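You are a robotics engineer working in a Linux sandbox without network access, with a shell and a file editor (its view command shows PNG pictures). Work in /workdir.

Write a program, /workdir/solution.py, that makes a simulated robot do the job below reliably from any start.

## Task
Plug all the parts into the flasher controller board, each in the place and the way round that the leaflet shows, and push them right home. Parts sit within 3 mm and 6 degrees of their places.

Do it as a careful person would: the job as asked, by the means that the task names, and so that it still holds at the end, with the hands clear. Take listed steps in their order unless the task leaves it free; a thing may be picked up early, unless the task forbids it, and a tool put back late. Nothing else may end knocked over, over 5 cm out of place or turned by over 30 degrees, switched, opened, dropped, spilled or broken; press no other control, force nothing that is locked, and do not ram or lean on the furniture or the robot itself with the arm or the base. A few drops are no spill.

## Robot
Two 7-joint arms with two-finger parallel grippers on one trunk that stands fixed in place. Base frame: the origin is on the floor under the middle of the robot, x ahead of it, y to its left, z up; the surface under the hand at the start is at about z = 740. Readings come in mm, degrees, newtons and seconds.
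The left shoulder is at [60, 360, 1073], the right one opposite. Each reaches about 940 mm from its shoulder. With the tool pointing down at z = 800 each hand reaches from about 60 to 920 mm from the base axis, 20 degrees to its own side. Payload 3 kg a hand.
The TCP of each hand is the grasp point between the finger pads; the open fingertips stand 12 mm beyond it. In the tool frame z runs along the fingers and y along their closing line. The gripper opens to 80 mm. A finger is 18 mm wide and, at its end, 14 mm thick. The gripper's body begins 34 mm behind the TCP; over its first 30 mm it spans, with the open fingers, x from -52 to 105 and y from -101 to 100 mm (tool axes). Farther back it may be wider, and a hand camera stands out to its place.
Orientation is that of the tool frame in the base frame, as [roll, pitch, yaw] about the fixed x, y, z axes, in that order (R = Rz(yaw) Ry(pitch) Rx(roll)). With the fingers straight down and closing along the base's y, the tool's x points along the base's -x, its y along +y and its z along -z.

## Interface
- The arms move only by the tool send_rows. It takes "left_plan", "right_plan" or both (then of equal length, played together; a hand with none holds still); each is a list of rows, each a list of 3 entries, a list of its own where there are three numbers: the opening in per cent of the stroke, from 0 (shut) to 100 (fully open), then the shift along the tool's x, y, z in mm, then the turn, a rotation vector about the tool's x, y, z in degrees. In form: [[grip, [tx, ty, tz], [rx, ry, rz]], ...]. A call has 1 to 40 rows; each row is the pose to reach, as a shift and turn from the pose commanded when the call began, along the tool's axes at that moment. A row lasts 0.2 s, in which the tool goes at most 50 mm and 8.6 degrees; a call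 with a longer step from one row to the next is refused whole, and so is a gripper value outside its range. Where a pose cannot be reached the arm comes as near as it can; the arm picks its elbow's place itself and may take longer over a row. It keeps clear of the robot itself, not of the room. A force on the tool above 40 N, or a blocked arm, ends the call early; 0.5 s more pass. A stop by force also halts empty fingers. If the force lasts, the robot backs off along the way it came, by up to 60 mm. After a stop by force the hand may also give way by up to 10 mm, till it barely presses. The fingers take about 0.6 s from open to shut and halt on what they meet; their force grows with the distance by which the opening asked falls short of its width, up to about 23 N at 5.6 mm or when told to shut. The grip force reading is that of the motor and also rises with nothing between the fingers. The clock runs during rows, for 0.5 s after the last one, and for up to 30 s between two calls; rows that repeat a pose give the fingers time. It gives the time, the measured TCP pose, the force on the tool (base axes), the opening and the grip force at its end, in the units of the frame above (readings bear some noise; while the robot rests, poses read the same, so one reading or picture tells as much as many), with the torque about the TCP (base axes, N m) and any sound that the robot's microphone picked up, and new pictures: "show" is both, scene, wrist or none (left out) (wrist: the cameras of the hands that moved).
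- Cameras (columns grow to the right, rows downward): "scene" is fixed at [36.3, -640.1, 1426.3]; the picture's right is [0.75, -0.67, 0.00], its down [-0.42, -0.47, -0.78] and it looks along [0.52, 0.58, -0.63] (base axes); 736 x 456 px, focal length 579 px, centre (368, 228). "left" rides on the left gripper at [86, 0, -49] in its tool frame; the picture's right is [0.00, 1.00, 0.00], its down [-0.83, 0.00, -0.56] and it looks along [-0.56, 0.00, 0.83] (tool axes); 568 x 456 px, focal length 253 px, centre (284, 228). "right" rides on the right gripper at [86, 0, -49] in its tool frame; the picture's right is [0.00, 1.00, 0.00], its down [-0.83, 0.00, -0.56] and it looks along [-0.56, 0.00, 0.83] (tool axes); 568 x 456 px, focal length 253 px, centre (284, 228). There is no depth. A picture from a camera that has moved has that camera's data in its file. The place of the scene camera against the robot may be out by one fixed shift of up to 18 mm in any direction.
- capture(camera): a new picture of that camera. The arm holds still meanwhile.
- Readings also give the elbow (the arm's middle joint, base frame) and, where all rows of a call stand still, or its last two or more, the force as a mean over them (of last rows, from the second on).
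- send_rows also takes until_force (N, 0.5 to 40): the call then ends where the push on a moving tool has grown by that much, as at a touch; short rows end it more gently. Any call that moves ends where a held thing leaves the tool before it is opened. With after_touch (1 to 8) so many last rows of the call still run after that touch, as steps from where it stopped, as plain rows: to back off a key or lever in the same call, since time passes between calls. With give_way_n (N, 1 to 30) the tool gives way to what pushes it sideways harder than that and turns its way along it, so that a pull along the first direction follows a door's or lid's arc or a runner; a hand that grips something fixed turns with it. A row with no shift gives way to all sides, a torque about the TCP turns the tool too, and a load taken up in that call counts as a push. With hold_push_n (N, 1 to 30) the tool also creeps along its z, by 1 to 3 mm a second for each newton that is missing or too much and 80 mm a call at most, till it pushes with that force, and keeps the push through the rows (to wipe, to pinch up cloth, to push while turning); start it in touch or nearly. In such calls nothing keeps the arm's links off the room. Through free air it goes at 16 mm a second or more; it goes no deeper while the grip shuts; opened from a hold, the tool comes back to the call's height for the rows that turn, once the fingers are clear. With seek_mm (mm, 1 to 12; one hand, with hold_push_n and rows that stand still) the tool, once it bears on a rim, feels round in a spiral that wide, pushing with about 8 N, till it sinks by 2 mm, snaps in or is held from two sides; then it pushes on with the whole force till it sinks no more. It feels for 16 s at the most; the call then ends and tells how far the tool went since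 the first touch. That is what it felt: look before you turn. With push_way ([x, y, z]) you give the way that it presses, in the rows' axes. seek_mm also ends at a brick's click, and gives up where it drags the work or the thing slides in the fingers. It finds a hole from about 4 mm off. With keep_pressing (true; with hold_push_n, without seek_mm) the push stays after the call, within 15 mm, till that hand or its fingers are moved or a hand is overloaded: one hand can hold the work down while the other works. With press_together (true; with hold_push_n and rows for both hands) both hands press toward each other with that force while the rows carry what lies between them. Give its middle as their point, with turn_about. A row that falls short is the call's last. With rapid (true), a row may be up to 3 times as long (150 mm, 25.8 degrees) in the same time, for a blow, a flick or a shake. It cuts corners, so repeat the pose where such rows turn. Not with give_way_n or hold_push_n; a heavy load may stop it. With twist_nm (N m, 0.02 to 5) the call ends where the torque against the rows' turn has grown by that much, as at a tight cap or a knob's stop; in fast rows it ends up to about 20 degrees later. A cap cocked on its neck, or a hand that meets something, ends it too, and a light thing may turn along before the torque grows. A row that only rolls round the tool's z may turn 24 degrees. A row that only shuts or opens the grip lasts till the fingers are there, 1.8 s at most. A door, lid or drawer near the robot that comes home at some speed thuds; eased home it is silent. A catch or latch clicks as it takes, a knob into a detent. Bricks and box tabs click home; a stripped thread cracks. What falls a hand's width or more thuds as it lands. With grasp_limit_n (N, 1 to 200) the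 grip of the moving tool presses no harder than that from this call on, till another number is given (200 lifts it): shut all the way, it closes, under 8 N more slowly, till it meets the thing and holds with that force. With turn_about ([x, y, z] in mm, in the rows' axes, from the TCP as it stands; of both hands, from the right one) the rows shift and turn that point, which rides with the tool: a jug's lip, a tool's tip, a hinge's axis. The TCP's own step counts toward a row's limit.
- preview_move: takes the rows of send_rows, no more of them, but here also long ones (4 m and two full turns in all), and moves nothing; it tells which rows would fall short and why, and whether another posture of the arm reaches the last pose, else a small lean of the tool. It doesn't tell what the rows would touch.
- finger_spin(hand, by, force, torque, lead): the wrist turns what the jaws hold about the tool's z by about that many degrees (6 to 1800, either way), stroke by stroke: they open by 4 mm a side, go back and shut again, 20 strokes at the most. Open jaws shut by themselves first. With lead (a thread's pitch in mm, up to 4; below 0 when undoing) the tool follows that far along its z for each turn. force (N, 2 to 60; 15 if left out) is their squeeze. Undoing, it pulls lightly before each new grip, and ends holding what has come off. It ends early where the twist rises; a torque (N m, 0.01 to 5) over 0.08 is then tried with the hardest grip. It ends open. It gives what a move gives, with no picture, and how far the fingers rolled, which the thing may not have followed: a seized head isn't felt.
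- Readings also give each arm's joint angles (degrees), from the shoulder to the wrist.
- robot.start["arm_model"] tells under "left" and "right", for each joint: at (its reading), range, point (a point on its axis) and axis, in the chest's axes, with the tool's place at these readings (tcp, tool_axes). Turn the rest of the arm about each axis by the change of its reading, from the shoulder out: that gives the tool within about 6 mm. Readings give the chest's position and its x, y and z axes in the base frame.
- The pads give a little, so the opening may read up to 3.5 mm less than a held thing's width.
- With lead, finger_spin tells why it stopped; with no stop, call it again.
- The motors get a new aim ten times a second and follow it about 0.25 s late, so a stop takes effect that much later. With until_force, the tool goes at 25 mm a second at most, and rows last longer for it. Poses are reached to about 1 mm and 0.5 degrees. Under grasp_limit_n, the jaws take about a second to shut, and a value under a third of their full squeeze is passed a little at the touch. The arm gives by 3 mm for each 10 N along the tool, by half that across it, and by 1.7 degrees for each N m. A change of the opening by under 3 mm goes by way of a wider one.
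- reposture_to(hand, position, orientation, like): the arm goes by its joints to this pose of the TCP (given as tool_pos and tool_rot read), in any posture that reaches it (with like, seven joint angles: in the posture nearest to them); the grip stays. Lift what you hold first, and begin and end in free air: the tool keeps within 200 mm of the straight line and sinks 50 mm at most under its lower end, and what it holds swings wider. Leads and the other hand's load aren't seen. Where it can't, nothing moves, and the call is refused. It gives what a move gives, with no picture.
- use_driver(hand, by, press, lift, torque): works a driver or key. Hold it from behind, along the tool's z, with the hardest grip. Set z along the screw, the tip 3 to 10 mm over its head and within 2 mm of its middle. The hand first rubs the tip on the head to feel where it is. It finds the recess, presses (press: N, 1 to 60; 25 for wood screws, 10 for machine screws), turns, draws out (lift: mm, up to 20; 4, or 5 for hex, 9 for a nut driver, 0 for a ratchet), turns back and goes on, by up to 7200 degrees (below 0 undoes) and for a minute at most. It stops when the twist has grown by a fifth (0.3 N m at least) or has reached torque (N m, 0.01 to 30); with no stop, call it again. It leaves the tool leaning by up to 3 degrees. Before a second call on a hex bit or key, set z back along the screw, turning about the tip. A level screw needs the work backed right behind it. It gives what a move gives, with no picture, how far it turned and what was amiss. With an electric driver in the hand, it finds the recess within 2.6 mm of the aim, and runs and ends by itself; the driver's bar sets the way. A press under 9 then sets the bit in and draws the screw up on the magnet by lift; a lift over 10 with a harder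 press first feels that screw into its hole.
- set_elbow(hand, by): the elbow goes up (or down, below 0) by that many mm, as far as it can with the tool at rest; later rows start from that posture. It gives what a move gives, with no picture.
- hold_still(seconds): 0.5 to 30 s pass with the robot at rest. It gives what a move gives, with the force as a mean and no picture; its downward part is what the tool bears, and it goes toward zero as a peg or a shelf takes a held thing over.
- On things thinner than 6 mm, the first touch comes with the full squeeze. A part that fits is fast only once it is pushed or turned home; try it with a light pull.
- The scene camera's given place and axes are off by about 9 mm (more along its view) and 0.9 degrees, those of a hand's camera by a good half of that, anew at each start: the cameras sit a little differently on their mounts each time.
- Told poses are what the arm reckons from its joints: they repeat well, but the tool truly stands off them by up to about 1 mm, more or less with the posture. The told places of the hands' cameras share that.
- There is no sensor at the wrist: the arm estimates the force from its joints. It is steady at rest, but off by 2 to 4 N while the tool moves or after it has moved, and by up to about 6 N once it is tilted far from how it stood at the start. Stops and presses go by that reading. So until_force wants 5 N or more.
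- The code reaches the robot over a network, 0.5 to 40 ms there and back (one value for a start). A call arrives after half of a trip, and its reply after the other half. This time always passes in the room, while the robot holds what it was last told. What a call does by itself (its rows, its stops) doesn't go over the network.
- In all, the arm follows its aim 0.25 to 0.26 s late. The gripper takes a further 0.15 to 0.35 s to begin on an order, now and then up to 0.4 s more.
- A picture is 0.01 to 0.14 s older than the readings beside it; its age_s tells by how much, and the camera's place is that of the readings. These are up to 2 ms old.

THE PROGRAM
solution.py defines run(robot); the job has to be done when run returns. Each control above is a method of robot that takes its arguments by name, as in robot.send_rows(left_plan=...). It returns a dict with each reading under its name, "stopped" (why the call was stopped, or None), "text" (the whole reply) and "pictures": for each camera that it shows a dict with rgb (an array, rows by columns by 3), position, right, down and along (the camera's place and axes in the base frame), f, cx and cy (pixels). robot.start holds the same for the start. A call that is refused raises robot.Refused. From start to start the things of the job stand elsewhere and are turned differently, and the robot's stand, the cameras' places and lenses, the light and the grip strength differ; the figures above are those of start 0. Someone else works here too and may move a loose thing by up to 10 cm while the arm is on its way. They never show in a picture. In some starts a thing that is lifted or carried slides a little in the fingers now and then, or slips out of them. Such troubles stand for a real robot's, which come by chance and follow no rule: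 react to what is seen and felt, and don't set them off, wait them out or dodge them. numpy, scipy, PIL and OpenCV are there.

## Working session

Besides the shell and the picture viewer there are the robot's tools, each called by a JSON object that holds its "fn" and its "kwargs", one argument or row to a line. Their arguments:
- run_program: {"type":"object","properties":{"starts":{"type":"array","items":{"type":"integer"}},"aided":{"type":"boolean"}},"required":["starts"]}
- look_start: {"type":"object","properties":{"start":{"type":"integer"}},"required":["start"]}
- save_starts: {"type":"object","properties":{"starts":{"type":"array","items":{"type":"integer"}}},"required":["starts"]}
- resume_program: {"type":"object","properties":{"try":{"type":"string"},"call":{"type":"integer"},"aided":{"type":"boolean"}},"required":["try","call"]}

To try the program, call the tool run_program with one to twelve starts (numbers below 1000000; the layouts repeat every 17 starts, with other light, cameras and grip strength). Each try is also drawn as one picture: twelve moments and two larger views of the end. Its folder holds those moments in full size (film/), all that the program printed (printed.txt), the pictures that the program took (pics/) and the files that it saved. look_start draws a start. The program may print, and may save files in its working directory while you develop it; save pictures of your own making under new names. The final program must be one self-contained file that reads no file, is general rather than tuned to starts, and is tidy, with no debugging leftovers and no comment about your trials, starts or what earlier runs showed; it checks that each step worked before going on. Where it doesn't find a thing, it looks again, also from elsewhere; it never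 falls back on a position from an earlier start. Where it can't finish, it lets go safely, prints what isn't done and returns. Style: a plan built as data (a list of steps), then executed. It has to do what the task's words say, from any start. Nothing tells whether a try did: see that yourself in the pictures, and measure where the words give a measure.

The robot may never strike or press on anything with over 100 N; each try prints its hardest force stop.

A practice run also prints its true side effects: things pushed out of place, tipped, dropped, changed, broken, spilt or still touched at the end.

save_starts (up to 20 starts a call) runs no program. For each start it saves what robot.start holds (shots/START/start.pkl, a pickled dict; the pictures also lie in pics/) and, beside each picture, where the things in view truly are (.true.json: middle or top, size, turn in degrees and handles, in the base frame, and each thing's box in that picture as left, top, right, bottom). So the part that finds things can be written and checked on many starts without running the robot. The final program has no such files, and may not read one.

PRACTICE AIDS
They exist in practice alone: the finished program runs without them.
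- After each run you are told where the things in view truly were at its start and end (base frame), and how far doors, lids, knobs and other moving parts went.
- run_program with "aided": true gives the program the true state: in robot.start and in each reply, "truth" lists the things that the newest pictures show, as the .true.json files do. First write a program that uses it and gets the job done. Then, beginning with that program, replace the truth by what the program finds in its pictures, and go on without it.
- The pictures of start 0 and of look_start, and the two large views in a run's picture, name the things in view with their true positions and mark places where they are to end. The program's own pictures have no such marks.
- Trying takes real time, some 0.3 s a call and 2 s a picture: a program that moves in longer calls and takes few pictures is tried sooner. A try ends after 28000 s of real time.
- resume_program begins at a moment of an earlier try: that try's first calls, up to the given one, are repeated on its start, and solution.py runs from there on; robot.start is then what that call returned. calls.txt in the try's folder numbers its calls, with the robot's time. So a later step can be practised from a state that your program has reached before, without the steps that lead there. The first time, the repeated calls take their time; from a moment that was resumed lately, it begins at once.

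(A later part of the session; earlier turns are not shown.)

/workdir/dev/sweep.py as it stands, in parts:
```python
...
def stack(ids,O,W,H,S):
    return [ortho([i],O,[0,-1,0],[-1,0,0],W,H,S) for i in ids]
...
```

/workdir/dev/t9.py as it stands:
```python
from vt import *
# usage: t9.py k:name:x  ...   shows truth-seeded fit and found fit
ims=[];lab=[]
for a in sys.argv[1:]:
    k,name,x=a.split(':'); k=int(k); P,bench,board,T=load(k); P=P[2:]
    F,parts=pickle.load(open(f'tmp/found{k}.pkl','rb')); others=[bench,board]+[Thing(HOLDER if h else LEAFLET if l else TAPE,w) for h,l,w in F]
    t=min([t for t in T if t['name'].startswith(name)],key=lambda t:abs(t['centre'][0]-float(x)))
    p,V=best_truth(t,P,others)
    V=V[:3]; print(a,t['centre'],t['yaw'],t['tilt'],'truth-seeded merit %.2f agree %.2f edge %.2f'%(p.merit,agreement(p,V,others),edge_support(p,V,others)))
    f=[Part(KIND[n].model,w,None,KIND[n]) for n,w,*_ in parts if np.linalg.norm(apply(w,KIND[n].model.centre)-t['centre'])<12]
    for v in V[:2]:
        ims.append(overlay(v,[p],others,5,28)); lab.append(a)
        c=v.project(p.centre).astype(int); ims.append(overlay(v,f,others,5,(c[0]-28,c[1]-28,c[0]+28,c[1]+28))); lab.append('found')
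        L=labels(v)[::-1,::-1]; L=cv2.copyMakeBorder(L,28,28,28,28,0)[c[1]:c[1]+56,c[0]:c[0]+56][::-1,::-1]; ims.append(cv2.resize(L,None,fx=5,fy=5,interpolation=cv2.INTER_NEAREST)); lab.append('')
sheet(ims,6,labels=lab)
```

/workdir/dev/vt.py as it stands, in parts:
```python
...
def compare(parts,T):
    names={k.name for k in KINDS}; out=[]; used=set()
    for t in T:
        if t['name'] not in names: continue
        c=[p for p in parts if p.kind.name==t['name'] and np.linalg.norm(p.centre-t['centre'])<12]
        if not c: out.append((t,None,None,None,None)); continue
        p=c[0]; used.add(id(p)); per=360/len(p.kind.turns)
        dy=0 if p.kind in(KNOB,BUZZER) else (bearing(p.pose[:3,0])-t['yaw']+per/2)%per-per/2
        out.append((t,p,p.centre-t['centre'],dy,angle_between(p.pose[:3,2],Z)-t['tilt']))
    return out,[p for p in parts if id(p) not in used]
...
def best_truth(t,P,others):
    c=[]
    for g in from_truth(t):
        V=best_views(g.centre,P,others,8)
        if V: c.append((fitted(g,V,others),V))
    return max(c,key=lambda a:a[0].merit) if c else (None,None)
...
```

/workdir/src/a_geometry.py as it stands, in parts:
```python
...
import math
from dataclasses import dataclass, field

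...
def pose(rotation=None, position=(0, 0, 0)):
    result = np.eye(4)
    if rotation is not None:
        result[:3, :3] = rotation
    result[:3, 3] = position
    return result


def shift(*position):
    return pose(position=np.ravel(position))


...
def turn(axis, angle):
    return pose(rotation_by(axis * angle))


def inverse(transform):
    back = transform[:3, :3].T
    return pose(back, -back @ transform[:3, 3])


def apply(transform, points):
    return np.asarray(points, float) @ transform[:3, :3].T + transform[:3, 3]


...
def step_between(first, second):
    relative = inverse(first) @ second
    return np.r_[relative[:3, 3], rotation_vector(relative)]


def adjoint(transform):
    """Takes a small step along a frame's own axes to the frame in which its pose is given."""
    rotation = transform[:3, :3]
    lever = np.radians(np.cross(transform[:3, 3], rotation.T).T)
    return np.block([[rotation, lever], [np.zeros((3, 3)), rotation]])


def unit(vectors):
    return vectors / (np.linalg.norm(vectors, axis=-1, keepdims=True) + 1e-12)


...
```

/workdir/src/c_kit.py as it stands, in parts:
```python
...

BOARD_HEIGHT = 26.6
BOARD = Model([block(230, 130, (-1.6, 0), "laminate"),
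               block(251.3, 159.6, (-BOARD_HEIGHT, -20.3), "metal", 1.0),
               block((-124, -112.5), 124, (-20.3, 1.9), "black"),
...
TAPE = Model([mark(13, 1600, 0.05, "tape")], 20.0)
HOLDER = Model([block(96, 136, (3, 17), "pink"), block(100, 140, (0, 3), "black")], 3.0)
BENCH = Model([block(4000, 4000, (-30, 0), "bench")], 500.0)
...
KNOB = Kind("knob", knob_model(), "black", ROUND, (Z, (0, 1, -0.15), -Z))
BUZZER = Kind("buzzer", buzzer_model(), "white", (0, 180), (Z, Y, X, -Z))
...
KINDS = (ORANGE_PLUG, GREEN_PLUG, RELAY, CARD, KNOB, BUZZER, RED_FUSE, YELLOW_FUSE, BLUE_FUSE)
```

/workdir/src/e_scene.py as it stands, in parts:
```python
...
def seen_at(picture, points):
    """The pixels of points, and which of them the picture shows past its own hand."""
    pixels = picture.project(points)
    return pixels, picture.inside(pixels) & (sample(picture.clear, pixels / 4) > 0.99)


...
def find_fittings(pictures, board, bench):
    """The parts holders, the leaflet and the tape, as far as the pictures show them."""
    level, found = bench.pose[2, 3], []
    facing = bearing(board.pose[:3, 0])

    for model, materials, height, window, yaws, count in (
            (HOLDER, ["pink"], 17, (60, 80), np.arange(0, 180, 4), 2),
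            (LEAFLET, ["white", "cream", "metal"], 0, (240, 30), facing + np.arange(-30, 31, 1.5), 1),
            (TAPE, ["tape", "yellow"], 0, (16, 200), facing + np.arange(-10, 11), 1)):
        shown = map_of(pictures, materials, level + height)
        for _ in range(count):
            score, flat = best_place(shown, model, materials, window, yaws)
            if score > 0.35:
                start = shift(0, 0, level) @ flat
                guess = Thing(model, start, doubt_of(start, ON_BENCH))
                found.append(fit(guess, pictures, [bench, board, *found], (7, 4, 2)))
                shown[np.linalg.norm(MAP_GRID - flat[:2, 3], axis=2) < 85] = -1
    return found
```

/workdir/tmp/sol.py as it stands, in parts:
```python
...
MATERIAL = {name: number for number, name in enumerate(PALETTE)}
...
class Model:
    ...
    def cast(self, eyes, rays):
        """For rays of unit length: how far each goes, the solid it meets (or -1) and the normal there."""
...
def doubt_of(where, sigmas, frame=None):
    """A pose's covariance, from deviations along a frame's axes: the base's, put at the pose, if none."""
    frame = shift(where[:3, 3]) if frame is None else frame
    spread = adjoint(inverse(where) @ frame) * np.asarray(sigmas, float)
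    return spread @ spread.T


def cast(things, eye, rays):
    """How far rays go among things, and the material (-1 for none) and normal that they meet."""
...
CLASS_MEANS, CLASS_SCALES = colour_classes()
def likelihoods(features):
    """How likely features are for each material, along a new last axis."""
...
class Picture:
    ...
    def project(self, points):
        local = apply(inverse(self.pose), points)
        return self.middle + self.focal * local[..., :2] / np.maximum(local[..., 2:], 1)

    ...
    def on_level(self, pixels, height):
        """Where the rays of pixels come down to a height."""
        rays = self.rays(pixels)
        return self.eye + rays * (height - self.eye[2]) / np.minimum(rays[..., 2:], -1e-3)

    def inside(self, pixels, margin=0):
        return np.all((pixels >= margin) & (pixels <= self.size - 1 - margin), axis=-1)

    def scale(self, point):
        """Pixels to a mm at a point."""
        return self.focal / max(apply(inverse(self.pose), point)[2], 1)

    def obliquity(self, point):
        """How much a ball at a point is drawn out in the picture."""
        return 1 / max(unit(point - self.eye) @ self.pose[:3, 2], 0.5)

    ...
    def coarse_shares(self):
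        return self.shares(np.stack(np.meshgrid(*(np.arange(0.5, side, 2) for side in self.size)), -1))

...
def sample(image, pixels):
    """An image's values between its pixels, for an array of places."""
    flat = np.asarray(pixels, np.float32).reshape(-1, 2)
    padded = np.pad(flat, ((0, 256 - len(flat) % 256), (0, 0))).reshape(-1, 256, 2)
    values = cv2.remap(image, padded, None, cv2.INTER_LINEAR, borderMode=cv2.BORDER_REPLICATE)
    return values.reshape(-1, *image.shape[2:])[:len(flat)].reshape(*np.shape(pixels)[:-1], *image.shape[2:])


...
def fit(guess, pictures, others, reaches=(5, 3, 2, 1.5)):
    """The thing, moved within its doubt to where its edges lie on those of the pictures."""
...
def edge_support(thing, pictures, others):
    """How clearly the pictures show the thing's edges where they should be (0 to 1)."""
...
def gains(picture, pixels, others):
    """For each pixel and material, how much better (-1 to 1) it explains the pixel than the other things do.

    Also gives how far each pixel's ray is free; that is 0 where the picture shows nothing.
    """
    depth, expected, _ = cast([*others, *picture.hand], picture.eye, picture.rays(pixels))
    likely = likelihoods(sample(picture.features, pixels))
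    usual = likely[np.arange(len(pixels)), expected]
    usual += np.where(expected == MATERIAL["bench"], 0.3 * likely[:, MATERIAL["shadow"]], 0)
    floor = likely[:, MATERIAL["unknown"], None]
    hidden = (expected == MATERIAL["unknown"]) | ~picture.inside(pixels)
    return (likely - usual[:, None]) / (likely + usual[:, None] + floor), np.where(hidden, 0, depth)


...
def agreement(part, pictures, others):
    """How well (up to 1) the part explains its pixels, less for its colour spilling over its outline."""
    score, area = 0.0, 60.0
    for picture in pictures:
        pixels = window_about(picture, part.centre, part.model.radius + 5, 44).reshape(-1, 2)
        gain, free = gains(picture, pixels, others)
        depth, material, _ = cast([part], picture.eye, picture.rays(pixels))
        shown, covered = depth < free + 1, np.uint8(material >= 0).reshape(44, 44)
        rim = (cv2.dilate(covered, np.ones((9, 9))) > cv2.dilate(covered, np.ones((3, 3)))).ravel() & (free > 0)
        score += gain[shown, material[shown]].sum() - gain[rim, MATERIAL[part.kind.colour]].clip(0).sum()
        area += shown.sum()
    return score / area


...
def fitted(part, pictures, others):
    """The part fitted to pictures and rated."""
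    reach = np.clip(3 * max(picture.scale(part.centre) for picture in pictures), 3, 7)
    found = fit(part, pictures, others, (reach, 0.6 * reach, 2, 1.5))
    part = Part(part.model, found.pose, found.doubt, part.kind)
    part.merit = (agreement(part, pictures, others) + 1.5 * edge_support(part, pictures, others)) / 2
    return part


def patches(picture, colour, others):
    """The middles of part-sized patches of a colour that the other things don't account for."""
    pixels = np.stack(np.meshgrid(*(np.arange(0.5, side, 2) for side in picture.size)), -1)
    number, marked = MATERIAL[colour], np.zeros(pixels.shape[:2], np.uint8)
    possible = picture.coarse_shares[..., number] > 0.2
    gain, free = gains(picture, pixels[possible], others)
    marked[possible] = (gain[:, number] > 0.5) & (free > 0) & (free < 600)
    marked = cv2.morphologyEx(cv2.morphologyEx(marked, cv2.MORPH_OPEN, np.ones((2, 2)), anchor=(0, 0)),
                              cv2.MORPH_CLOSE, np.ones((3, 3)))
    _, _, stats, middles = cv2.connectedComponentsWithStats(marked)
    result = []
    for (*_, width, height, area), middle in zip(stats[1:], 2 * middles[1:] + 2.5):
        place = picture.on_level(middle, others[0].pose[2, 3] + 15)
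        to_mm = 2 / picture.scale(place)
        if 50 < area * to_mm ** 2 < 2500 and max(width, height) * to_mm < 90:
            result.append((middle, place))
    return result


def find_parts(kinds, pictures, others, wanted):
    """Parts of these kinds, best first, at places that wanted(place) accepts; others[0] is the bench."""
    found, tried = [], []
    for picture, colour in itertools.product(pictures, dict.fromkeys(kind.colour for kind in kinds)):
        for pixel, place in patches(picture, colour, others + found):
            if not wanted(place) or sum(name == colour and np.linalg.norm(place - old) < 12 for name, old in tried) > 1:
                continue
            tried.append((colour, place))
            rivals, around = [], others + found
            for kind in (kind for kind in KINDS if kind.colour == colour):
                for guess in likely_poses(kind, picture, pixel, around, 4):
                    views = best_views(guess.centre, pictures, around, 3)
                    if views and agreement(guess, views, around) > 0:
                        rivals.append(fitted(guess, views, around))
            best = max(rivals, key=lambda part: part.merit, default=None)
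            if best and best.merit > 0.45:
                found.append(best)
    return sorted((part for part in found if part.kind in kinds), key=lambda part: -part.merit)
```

View /workdir/tmp/a.png

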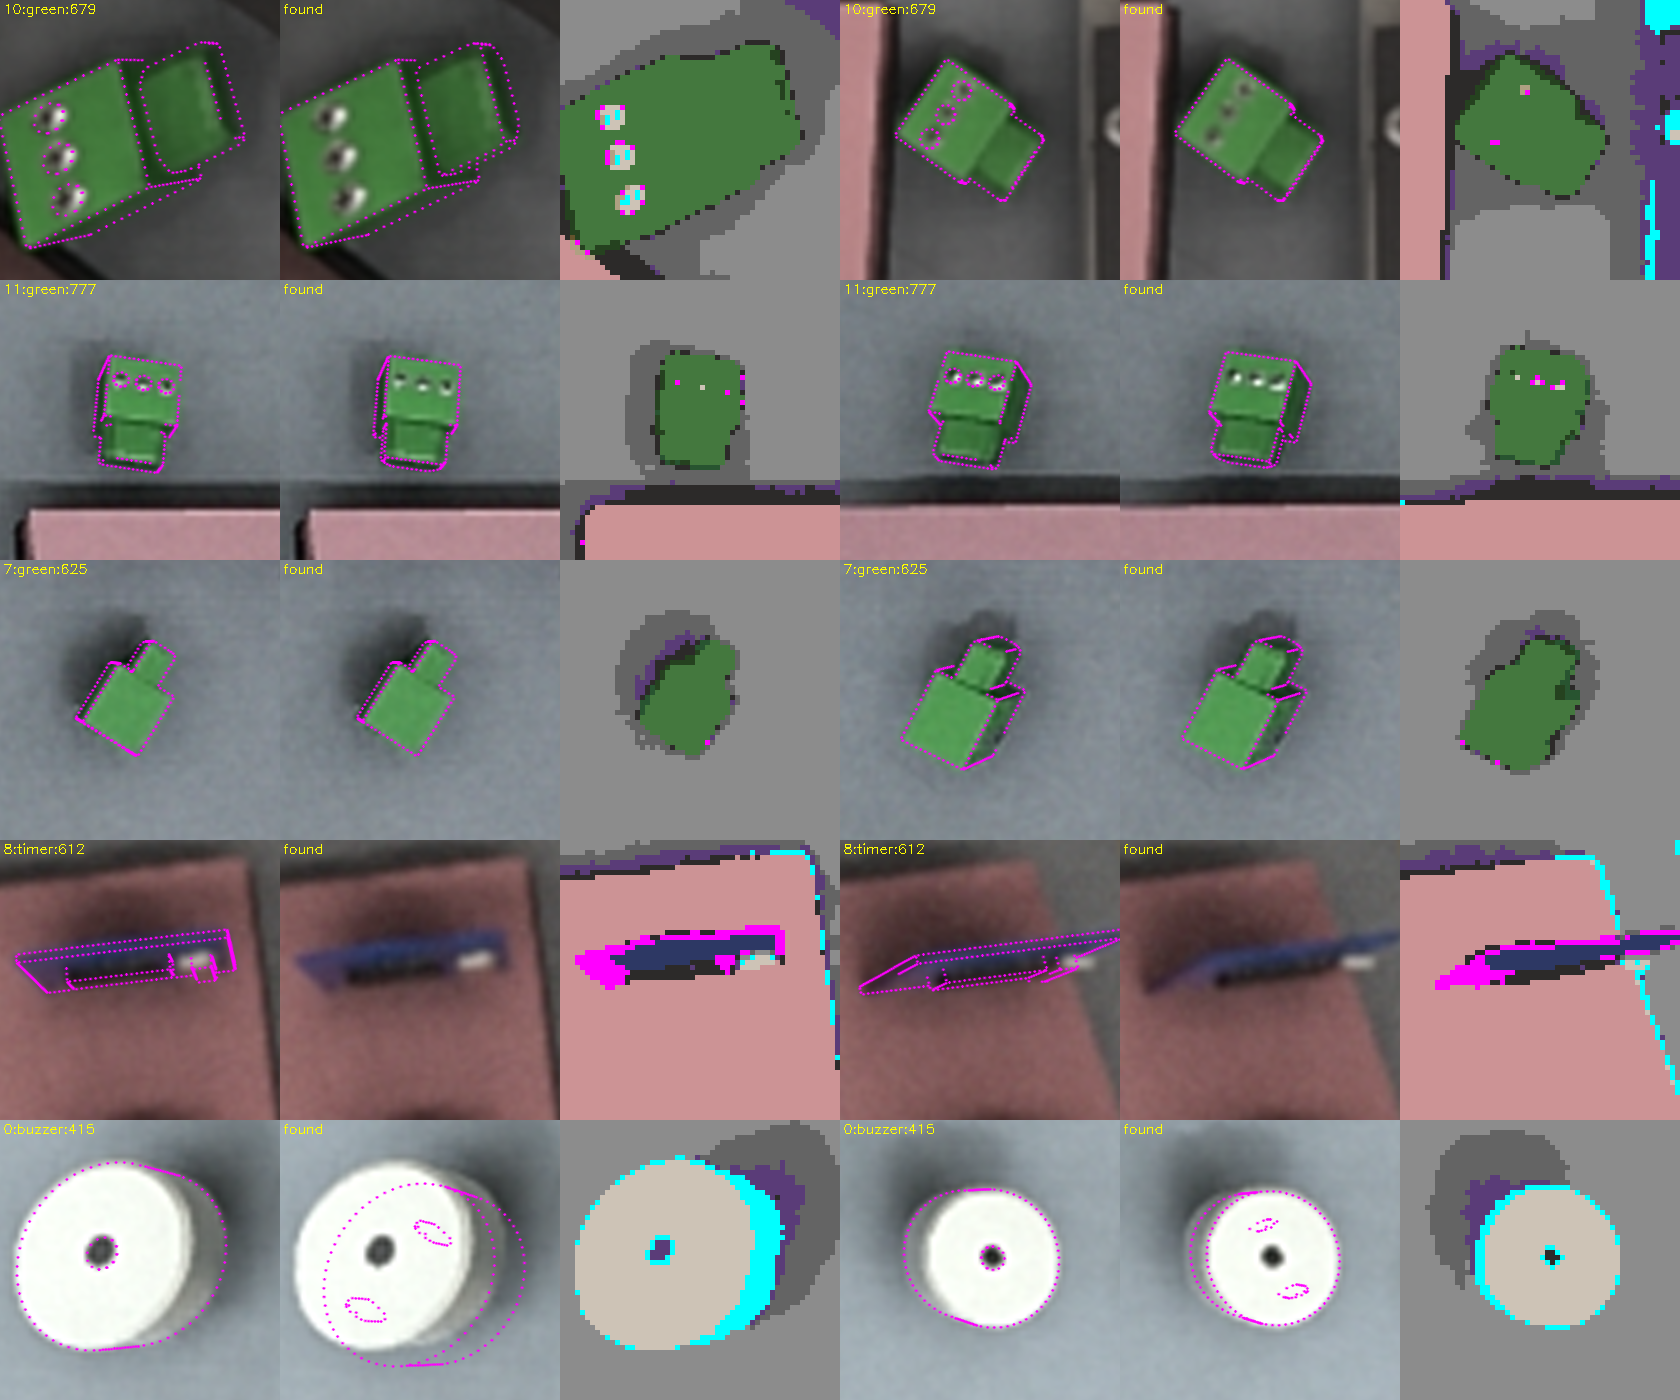

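```bash
cd /workdir; cat > src/f_parts.py <<'E'


# ----------------------------------------------------------------------------------------------
# Finding parts
# ----------------------------------------------------------------------------------------------

@dataclass(eq=False)
class Part(Thing):
    """merit: how well it explains its pictures. lead: by how much it beats itself turned round."""
    kind: Kind = None
    merit: float = 0.0
    lead: float = 0.0

    def at(self, where, doubt=None):
        return replace(self, pose=where, doubt=self.doubt if doubt is None else doubt)


def height_under(things, places):
    """The height of the topmost surface at each place."""
    depth = np.full(len(places), np.inf)
    eyes = np.c_[np.asarray(places)[:, :2], np.full(len(places), 2000.0)]
    for thing in things:
        back = inverse(thing.pose)
        depth = np.minimum(depth, thing.model.cast(apply(back, eyes), np.tile(-back[:3, 2], (len(eyes), 1)))[0])
    return 2000 - depth


def gains(picture, pixels, others):
    """For each pixel and material, how much better (-1 to 1) it explains the pixel than the other things do.

    Also gives how far each pixel's ray is free; that is 0 where the picture shows nothing.
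    """
    depth, expected, _ = cast([*others, *picture.hand], picture.eye, picture.rays(pixels))
    likely = likelihoods(sample(picture.features, pixels))
    usual = likely[np.arange(len(pixels)), expected]
    usual += np.where(expected == MATERIAL["bench"], 0.3 * likely[:, MATERIAL["shadow"]], 0)
    floor = likely[:, MATERIAL["unknown"], None]
    hidden = (expected == MATERIAL["unknown"]) | ~picture.inside(pixels)
    return (likely - usual[:, None]) / (likely + usual[:, None] + floor), np.where(hidden, 0, depth)


def window_about(picture, point, radius, cells):
    steps = np.linspace(-1, 1, cells) * radius * picture.scale(point) * picture.obliquity(point)
    return picture.project(point) + np.stack(np.meshgrid(steps, steps), -1)


def agreement(part, pictures, others):
    """How well (up to 1) the part explains its pixels, less for its colour spilling over its outline."""
    score, area, body = 0.0, 60.0, MATERIAL[part.kind.colour]
    for picture in pictures:
        pixels = window_about(picture, part.centre, part.model.radius + 5, 44).reshape(-1, 2)
        gain, free = gains(picture, pixels, others)
        depth, material, _ = cast([part], picture.eye, picture.rays(pixels))
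        shown, covered = depth < free + 1, np.uint8(material >= 0).reshape(44, 44)
        rim = (cv2.dilate(covered, np.ones((9, 9))) > cv2.dilate(covered, np.ones((3, 3)))).ravel() & (free > 0)
        score += np.maximum(gain[shown, material[shown]], gain[shown, body]).sum() - gain[rim, body].clip(0).sum()
        area += shown.sum()
    return score / area


def marks_shown(part, pictures, others):
    """The evidence, up to 1 a picture and mark, for or against screws, stripe or chip being where they should."""
    evidence, body = 0.0, MATERIAL[part.kind.colour]
    for picture in pictures:
        window = window_about(picture, part.centre, part.model.radius, 64)
        pixels, seen = window.reshape(-1, 2), picture.inside(window.reshape(-1, 2))
        depth, material, normal = cast([part], picture.eye, picture.rays(pixels))
        seen &= depth < cast([*others, *picture.hand], picture.eye, picture.rays(pixels))[0]
        seen &= cv2.erode(np.uint8(seen).reshape(64, 64), np.ones((3, 3))).ravel() > 0
        features = sample(picture.features, pixels)
        for number in set(material[seen]) - {body, MATERIAL["brass"]}:
            marked = seen & (material == number)
            plain = seen & (material == body) & (normal @ unit(normal[marked].mean(0)) > 0.7)
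            if plain.sum() > 10:
                way = CLASS_MEANS[number] - CLASS_MEANS[body]
                strength = (features[marked].mean(0) - np.median(features[plain], axis=0)) @ way / (way @ way)
                area = marked.sum() * np.sum((window[0, 1] - window[0, 0]) ** 2)
                evidence += min(area / 40, 1) * np.clip(strength / 0.12 - 1, -1, 1)
    return evidence


def resting_poses(kind, rest, picture, pixel, others):
    """The poses in which a part could rest like that with its middle on a pixel's ray, each with its doubt."""
    level, around = others[0].pose[2, 3], np.array([(0, 0, 0), (7, 0, 0), (-7, 0, 0), (0, 7, 0), (0, -7, 0)])
    rise, result = apply(rest, kind.model.centre)[2], []
    span = 360 // max(len(kind.turns), 2) if abs(rest[2, 2]) > 0.99 else 360
    for support, tolerance in ((0, 1), (PLATE_HEIGHT, 1), (HOLDER_HEIGHT, 1), (BOARD_HEIGHT, 1), (BOARD_HEIGHT + 11, 4)):
        for sunk in {0, rest[2, 3] * (rest[2, 2] > 0.99 and support in (HOLDER_HEIGHT, BOARD_HEIGHT + 11))}:
            place = picture.on_level(pixel, level + support - sunk + rise) - rise * Z
            if np.abs(height_under(others, place + around) - level - support).min() < tolerance:
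                doubt = (4, 4, 4, 12, 12, 12) if support > 20 else (4, 4, 1, 4, 4, 12) if sunk else (4, 4, 0.7, 1.5, 1.5, 12)
                result += [(shift(place) @ turn(Z, yaw) @ rest, doubt) for yaw in range(0, span, 15)]
    return result


def likely_poses(kind, picture, pixel, others):
    """For each way of resting, the two poses that best explain the picture about a pixel, as parts."""
    cells, slack, chosen = 26, 5, []
    middle = picture.on_level(pixel, others[0].pose[2, 3] + 15)
    wide = window_about(picture, middle, 1.1 * kind.model.radius * (cells + 2 * slack) / cells, cells + 2 * slack)
    gain, free = gains(picture, wide.reshape(-1, 2), others)
    gain = np.where(free > np.linalg.norm(middle - picture.eye) - 45, gain[:, MATERIAL[kind.colour]] + 0.2, 0)
    shifted = np.lib.stride_tricks.sliding_window_view(gain.reshape(wide.shape[:2]), (cells, cells))
    rays = picture.rays(wide[slack:-slack, slack:-slack].reshape(-1, 2))
    for rest in kind.rests:
        poses = resting_poses(kind, rest, picture, pixel, others)
        if not poses:
            continue
        backs = np.array([inverse(where) for where, _ in poses])
        eyes = np.repeat(backs[:, :3, :3] @ picture.eye + backs[:, :3, 3], len(rays), axis=0)
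        met = kind.model.cast(eyes, (rays @ backs[:, :3, :3].transpose(0, 2, 1)).reshape(-1, 3))[1]
        drawn = kind.model.materials[met].reshape(len(poses), -1) == MATERIAL[kind.colour]
        scores, first = drawn @ shifted.reshape(-1, cells * cells).T, len(chosen)
        for number in np.argsort(-scores.max(1)):
            where, sigmas = poses[number]
            if len(chosen) < first + 2 and all(np.linalg.norm(step_between(where, part.pose)[3:]) > 35
                                               or abs(where[2, 3] - part.pose[2, 3]) > 4 for part in chosen[first:]):
                row, column = divmod(scores[number].argmax(), 2 * slack + 1)
                centre = apply(where, kind.model.centre)
                moved = picture.on_level(pixel + wide[row, column] - wide[slack, slack], centre[2])
                where = shift(moved - centre) @ where
                chosen.append(Part(kind.model, where, doubt_of(where, sigmas, shift(moved)), kind))
    return chosen


def best_views(part, pictures, others, count=3):
    """The pictures that show a part unhidden and largest."""
    rated, corners = [], apply(part.pose, part.model.corners)
    points = part.centre + np.array([(0, 0, 4), (9, 0, 4), (-9, 0, 4), (0, 9, 4), (0, -9, 4)])
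    for picture in pictures:
        pixels, seen = seen_at(picture, points)
        if seen.sum() >= 3:
            seen &= cast(others, picture.eye, picture.rays(pixels))[0] > np.linalg.norm(part.centre - picture.eye) - 15
            area = cv2.contourArea(cv2.convexHull(np.float32(picture.project(corners))))
            rated.append((seen.mean() ** 2 * area / picture.obliquity(part.centre) ** 2, picture))
    return [picture for rating, picture in sorted(rated, key=lambda pair: -pair[0])[:count] if rating > 30]


def oddness(part):
    """What counts against the way a part rests: on its head it is seldom found."""
    return 0.08 if part.pose[2, 2] < -0.7 else 0.0


def fitted(guess, pictures, others):
    """The part fitted to pictures and rated."""
    reach = np.clip(3 * max(picture.scale(guess.centre) for picture in pictures), 3, 7)
    found = fit(guess, pictures, others, (reach, 0.6 * reach, 2, 1.5))
    part = guess.at(found.pose, found.doubt)
    part.merit = (agreement(part, pictures, others) + 1.5 * edge_support(part, pictures, others)) / 2 - oddness(part)
    return part


def right_way_round(part, pictures, others):
    """The part, or the same turned half round if its marks and outline speak for that."""
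    if len(part.kind.turns) > 1:
        return replace(part, lead=np.inf)
    half_turn = turn(Z, 180)
    rivals = [part, part.at(part.pose @ half_turn, adjoint(half_turn) @ part.doubt @ adjoint(half_turn).T)]
    scores = [marks_shown(rival, pictures, others) + 4 * edge_support(rival, pictures, others) for rival in rivals]
    return replace(rivals[np.argmax(scores)], lead=np.ptp(scores))


def patches(picture, colour, others):
    """The middles of part-sized patches of a colour that the other things don't account for."""
    pixels = np.stack(np.meshgrid(*(np.arange(0.5, side, 2) for side in picture.size)), -1)
    number, marked = MATERIAL[colour], np.zeros(pixels.shape[:2], np.uint8)
    possible = picture.coarse_shares[..., number] > 0.2
    gain, free = gains(picture, pixels[possible], others)
    marked[possible] = (gain[:, number] > 0.5) & (free > 0) & (free < 600)
    marked = cv2.morphologyEx(cv2.morphologyEx(marked, cv2.MORPH_OPEN, np.ones((2, 2)), anchor=(0, 0)),
                              cv2.MORPH_CLOSE, np.ones((3, 3)))
    _, _, stats, middles = cv2.connectedComponentsWithStats(marked)
    result = []
    for (*_, width, height, area), middle in zip(stats[1:], 2 * middles[1:] + 2.5):
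        place = picture.on_level(middle, others[0].pose[2, 3] + 15)
        to_mm = 2 / picture.scale(place)
        if 50 < area * to_mm ** 2 < 3500 and max(width, height) * to_mm < 110:
            result.append((middle, place))
    return result


def best_part(guesses, pictures, others):
    """The guess that fits the pictures best, or None."""
    viewed = [(guess, best_views(guess, pictures, others)) for guess in guesses]
    rated = [(agreement(guess, views, others) - 2 * oddness(guess), guess, views) for guess, views in viewed if views]
    rivals = [fitted(guess, views, others) for rating, guess, views in sorted(rated, key=lambda row: -row[0])[:5]
              if rating > 0]
    best = max(rivals, key=lambda part: part.merit, default=None)
    if best is None or best.merit < 0.3:
        return None
    views = best_views(best, pictures, others, 5) or pictures
    return right_way_round(fitted(best.at(best.pose, doubt_of(best.pose, (3, 3, 1.5, 3, 3, 5))), views[:3], others),
                           views, others)


def find_parts(kinds, pictures, others, wanted):
    """Parts of these kinds, best first, at places that wanted(place) accepts; others[0] is the bench."""
    found, tried = [], []
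    for picture, colour in itertools.product(pictures, dict.fromkeys(kind.colour for kind in kinds)):
        sure = others + [part for part in found if part.merit > 0.6]
        for pixel, place in patches(picture, colour, sure):
            if not wanted(place) or sum(name == colour and np.linalg.norm(place - old) < 12 for name, old in tried) > 1:
                continue
            tried.append((colour, place))
            best = best_part([guess for kind in KINDS if kind.colour == colour
                              for guess in likely_poses(kind, picture, pixel, sure)], pictures, sure)
            if best and best.merit > 0.4:
                same = [part for part in found if np.linalg.norm(part.centre - best.centre) < 13]
                if all(part.merit < best.merit for part in same):
                    found = [part for part in found if part not in same] + [best]
    return sorted((part for part in found if part.kind in kinds), key=lambda part: -part.merit)
E
sed -i 's/from dataclasses import dataclass, field/from dataclasses import dataclass, field, replace/' src/a_geometry.py
sed -i 's/^BOARD_HEIGHT = 26.6/BOARD_HEIGHT, PLATE_HEIGHT, HOLDER_HEIGHT = 26.6, 6.3, 17.0/; s/(-BOARD_HEIGHT, -20.3)/(-BOARD_HEIGHT, PLATE_HEIGHT - BOARD_HEIGHT)/; s/block(96, 136, (3, 17)/block(96, 136, (3, HOLDER_HEIGHT)/' src/c_kit.py
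sed -i 's/(HOLDER, \["pink"\], 17,/(HOLDER, ["pink"], HOLDER_HEIGHT,/' src/e_scene.py
cd dev; sed -i 's/best_views(g.centre,P,others,8)/best_views(g,P,others,8)/' vt.py
python3 - <<'E'
s=open('t6.py').read()
s=s.replace('''min merit {min(p.merit for _,p,*_ in out if p):.2f}\'''','''min merit {min(p.merit for _,p,*_ in out if p):.2f} lead {min(p.lead for _,p,*_ in out if p):.1f}\'''')
s=s.replace("m {p.merit:.2f}\"\n    for p in false","m {p.merit:.2f} lead {p.lead:.1f}\"\n    for p in false")
s=s.replace('''        else: txt+=nm+' \'''','''        else: txt+=nm[0]+' \'''')
open('t6.py','w').write(s)
s=open('vt.py').read()
s=s.replace("dy=0 if p.kind in(KNOB,BUZZER) else","dy=0 if p.kind in(KNOB,BUZZER) or abs(p.pose[2,0])>.9 else")
open('vt.py','w').write(s)
E
time python3 t6.py | cut -c1-150
```

```text
0 t 2 48 p[0. 0.]-0 p[-0.  0.]-0 l[3. 1.]-0 t  min merit 0.51 lead 4.5
   FALSE timer card [ 582. -315.  759.] m 0.41
1 t 2 44 p[-0. -0.]0 p[ 1. -1.]1 l[4. 1.]0 t  min merit 0.41 lead 4.3
   MISS relay [564.0, -295.0, 758.0] tilt 0
   FALSE knob [ 563. -301.  752.] m 0.45
2 t 2 51 p[0. 0.]-0 p[-1.  0.]-1 l[ 2. -0.]-0 t  min merit 0.43 lead 5.2
   bad yellow fuse [352.0, 8.0, 742.0] [-0.24  0.81  3.  ] yaw 0 tilt -1 m 0.76 lead inf
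   MISS green plug [568.0, -15.0, 751.0] tilt 0
   FALSE relay [ 601. -272.  750.] m 0.40
3 t 2 46 p[ 1. -1.]0 p[0. 1.]0 l[3. 0.]-0 t  min merit 0.55 lead 0.5
   MISS relay [552.0, -80.0, 758.0] tilt 0
   FALSE knob [551. -83. 753.] m 0.44
4 t 2 41 p[ 0. -1.]-0 p[-0.  0.]-0 l[3. 0.]1 t  min merit 0.54 lead 0.5
   FALSE relay [ 677. -273.  749.] m 0.44
5 t 2 56 p[1. 0.]0 p[-0.  0.]0 l[2. 1.]1 t  min merit 0.49 lead 2.7
   bad red fuse [405.0, 89.0, 742.0] [ 0.53 -0.1   2.69] yaw 0 tilt -1 m 0.68 lead inf
   MISS relay [422.0, 31.0, 758.0] tilt 0
6 t 2 53 p[-0. -0.]-0 p[ 0. -1.]0 l[3. 0.]0 t  min merit 0.50 lead 5.0
   MISS relay [383.0, 105.0, 758.0] tilt 0
   bad yellow fuse [535.0, -193.0, 742.0] [ 2.27 -7.36  2.68] yaw -0 tilt 4 m 0.67 lead inf
   FALSE relay [ 627. -273.  750.] m 0.45
7 t 2 55 p[0. 0.]0 p[ 1. -1.]0 l[ 5. -1.]0 t  min merit 0.45 lead 0.8
   MISS relay [592.0, -243.0, 758.0] tilt 0
8 t 3 44 p[0. 1.]-0 p[0. 1.]-0 l[2. 1.]-0 t  min merit 0.42 lead 1.4
   bad relay [529.0, 395.0, 758.0] [ 3.9  -2.41  0.96] yaw -179 tilt 3 m 0.42 lead 1.4
   MISS orange plug [571.0, -160.0, 760.0] tilt 0
   MISS timer card [612.0, -154.0, 769.0] tilt 3
   FALSE relay [ 593. -271.  751.] m 0.42
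9 t 3 48 p[0. 1.]-0 p[1. 1.]-0 l[4. 1.]0 t  min merit 0.46 lead 2.9
   MISS relay [452.0, -13.0, 758.0] tilt 0
   MISS timer card [675.0, -165.0, 769.0] tilt 3
   FALSE knob [454. -15. 751.] m 0.52
   FALSE relay [ 727. -317.  754.] m 0.43
   FALSE relay [ 693. -317.  755.] m 0.41
10 t 3 45 p[ 1. -0.]-0 p[ 1. -1.]-0 l[3. 0.]-0 t  min merit 0.51 lead 4.1
11 t 3 54 p[-0. -0.]-0 p[-0. -0.]0 l[3. 0.]0 t  min merit 0.54 lead 1.2
12 t 2 43 p[-0.  0.]-0 p[-0.  1.]-0 l[3. 1.]0 t  min merit 0.56 lead 4.9
   bad green plug [563.0, -69.0, 751.0] [ 1.23 -1.69  2.18] yaw -179 tilt 7 m 0.65 lead 10.6
   MISS orange plug [583.0, -165.0, 760.0] tilt 0
   MISS timer card [625.0, -165.0, 769.0] tilt 3
   FALSE timer card [ 632. -173.  759.] m 0.41
13 t 2 46 p[-0. -0.]0 p[0. 0.]-0 l[ 4. -1.]-0 t  min merit 0.54 lead 5.1
   MISS timer card [451.0, -164.0, 769.0] tilt 3
14 t 2 45 p[1. 1.]-0 p[ 0. -1.]0 l[ 4. -0.]-1 t  min merit 0.53 lead 1.5
   MISS relay [456.0, 5.0, 758.0] tilt 0
   bad buzzer [760.0, -121.0, 752.0] [ 2.6  -1.4  -1.47] yaw 0 tilt 1 m 0.76 lead inf
15 t 2 53 p[-0. -0.]-0 p[-0. -0.]-0 l[ 3. -0.]-0 t  min merit 0.57 lead 4.6
   MISS green plug [591.0, 254.0, 760.0] tilt 0
   MISS timer card [639.0, -216.0, 769.0] tilt 3
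16 t 2 55 p[0. 0.]-0 p[ 1. -1.]-0 l[3. 0.]0 t  min merit 0.54 lead 4.7
real	7m21.008s
user	14m8.936s
sys	0m2.380s
```

```bash
cd /workdir/dev; python3 t9.py 5:relay:422 14:relay:456 8:orange:571 2:green:568 15:green:591 2:yellow:352
```

```text
5:relay:422 [422.0, 31.0, 758.0] -52.0 0 truth-seeded merit 0.53 agree 0.36 edge 0.51
14:relay:456 [456.0, 5.0, 758.0] -104.0 0 truth-seeded merit 0.52 agree 0.43 edge 0.40
8:orange:571 [571.0, -160.0, 760.0] 98.0 0 truth-seeded merit 0.79 agree 0.87 edge 0.46
2:green:568 [568.0, -15.0, 751.0] -80.0 0 truth-seeded merit 0.86 agree 0.89 edge 0.56
15:green:591 [591.0, 254.0, 760.0] -86.0 0 truth-seeded merit 0.69 agree 0.69 edge 0.52
2:yellow:352 [352.0, 8.0, 742.0] 38.0 88 truth-seeded merit 0.72 agree 0.81 edge 0.39
```

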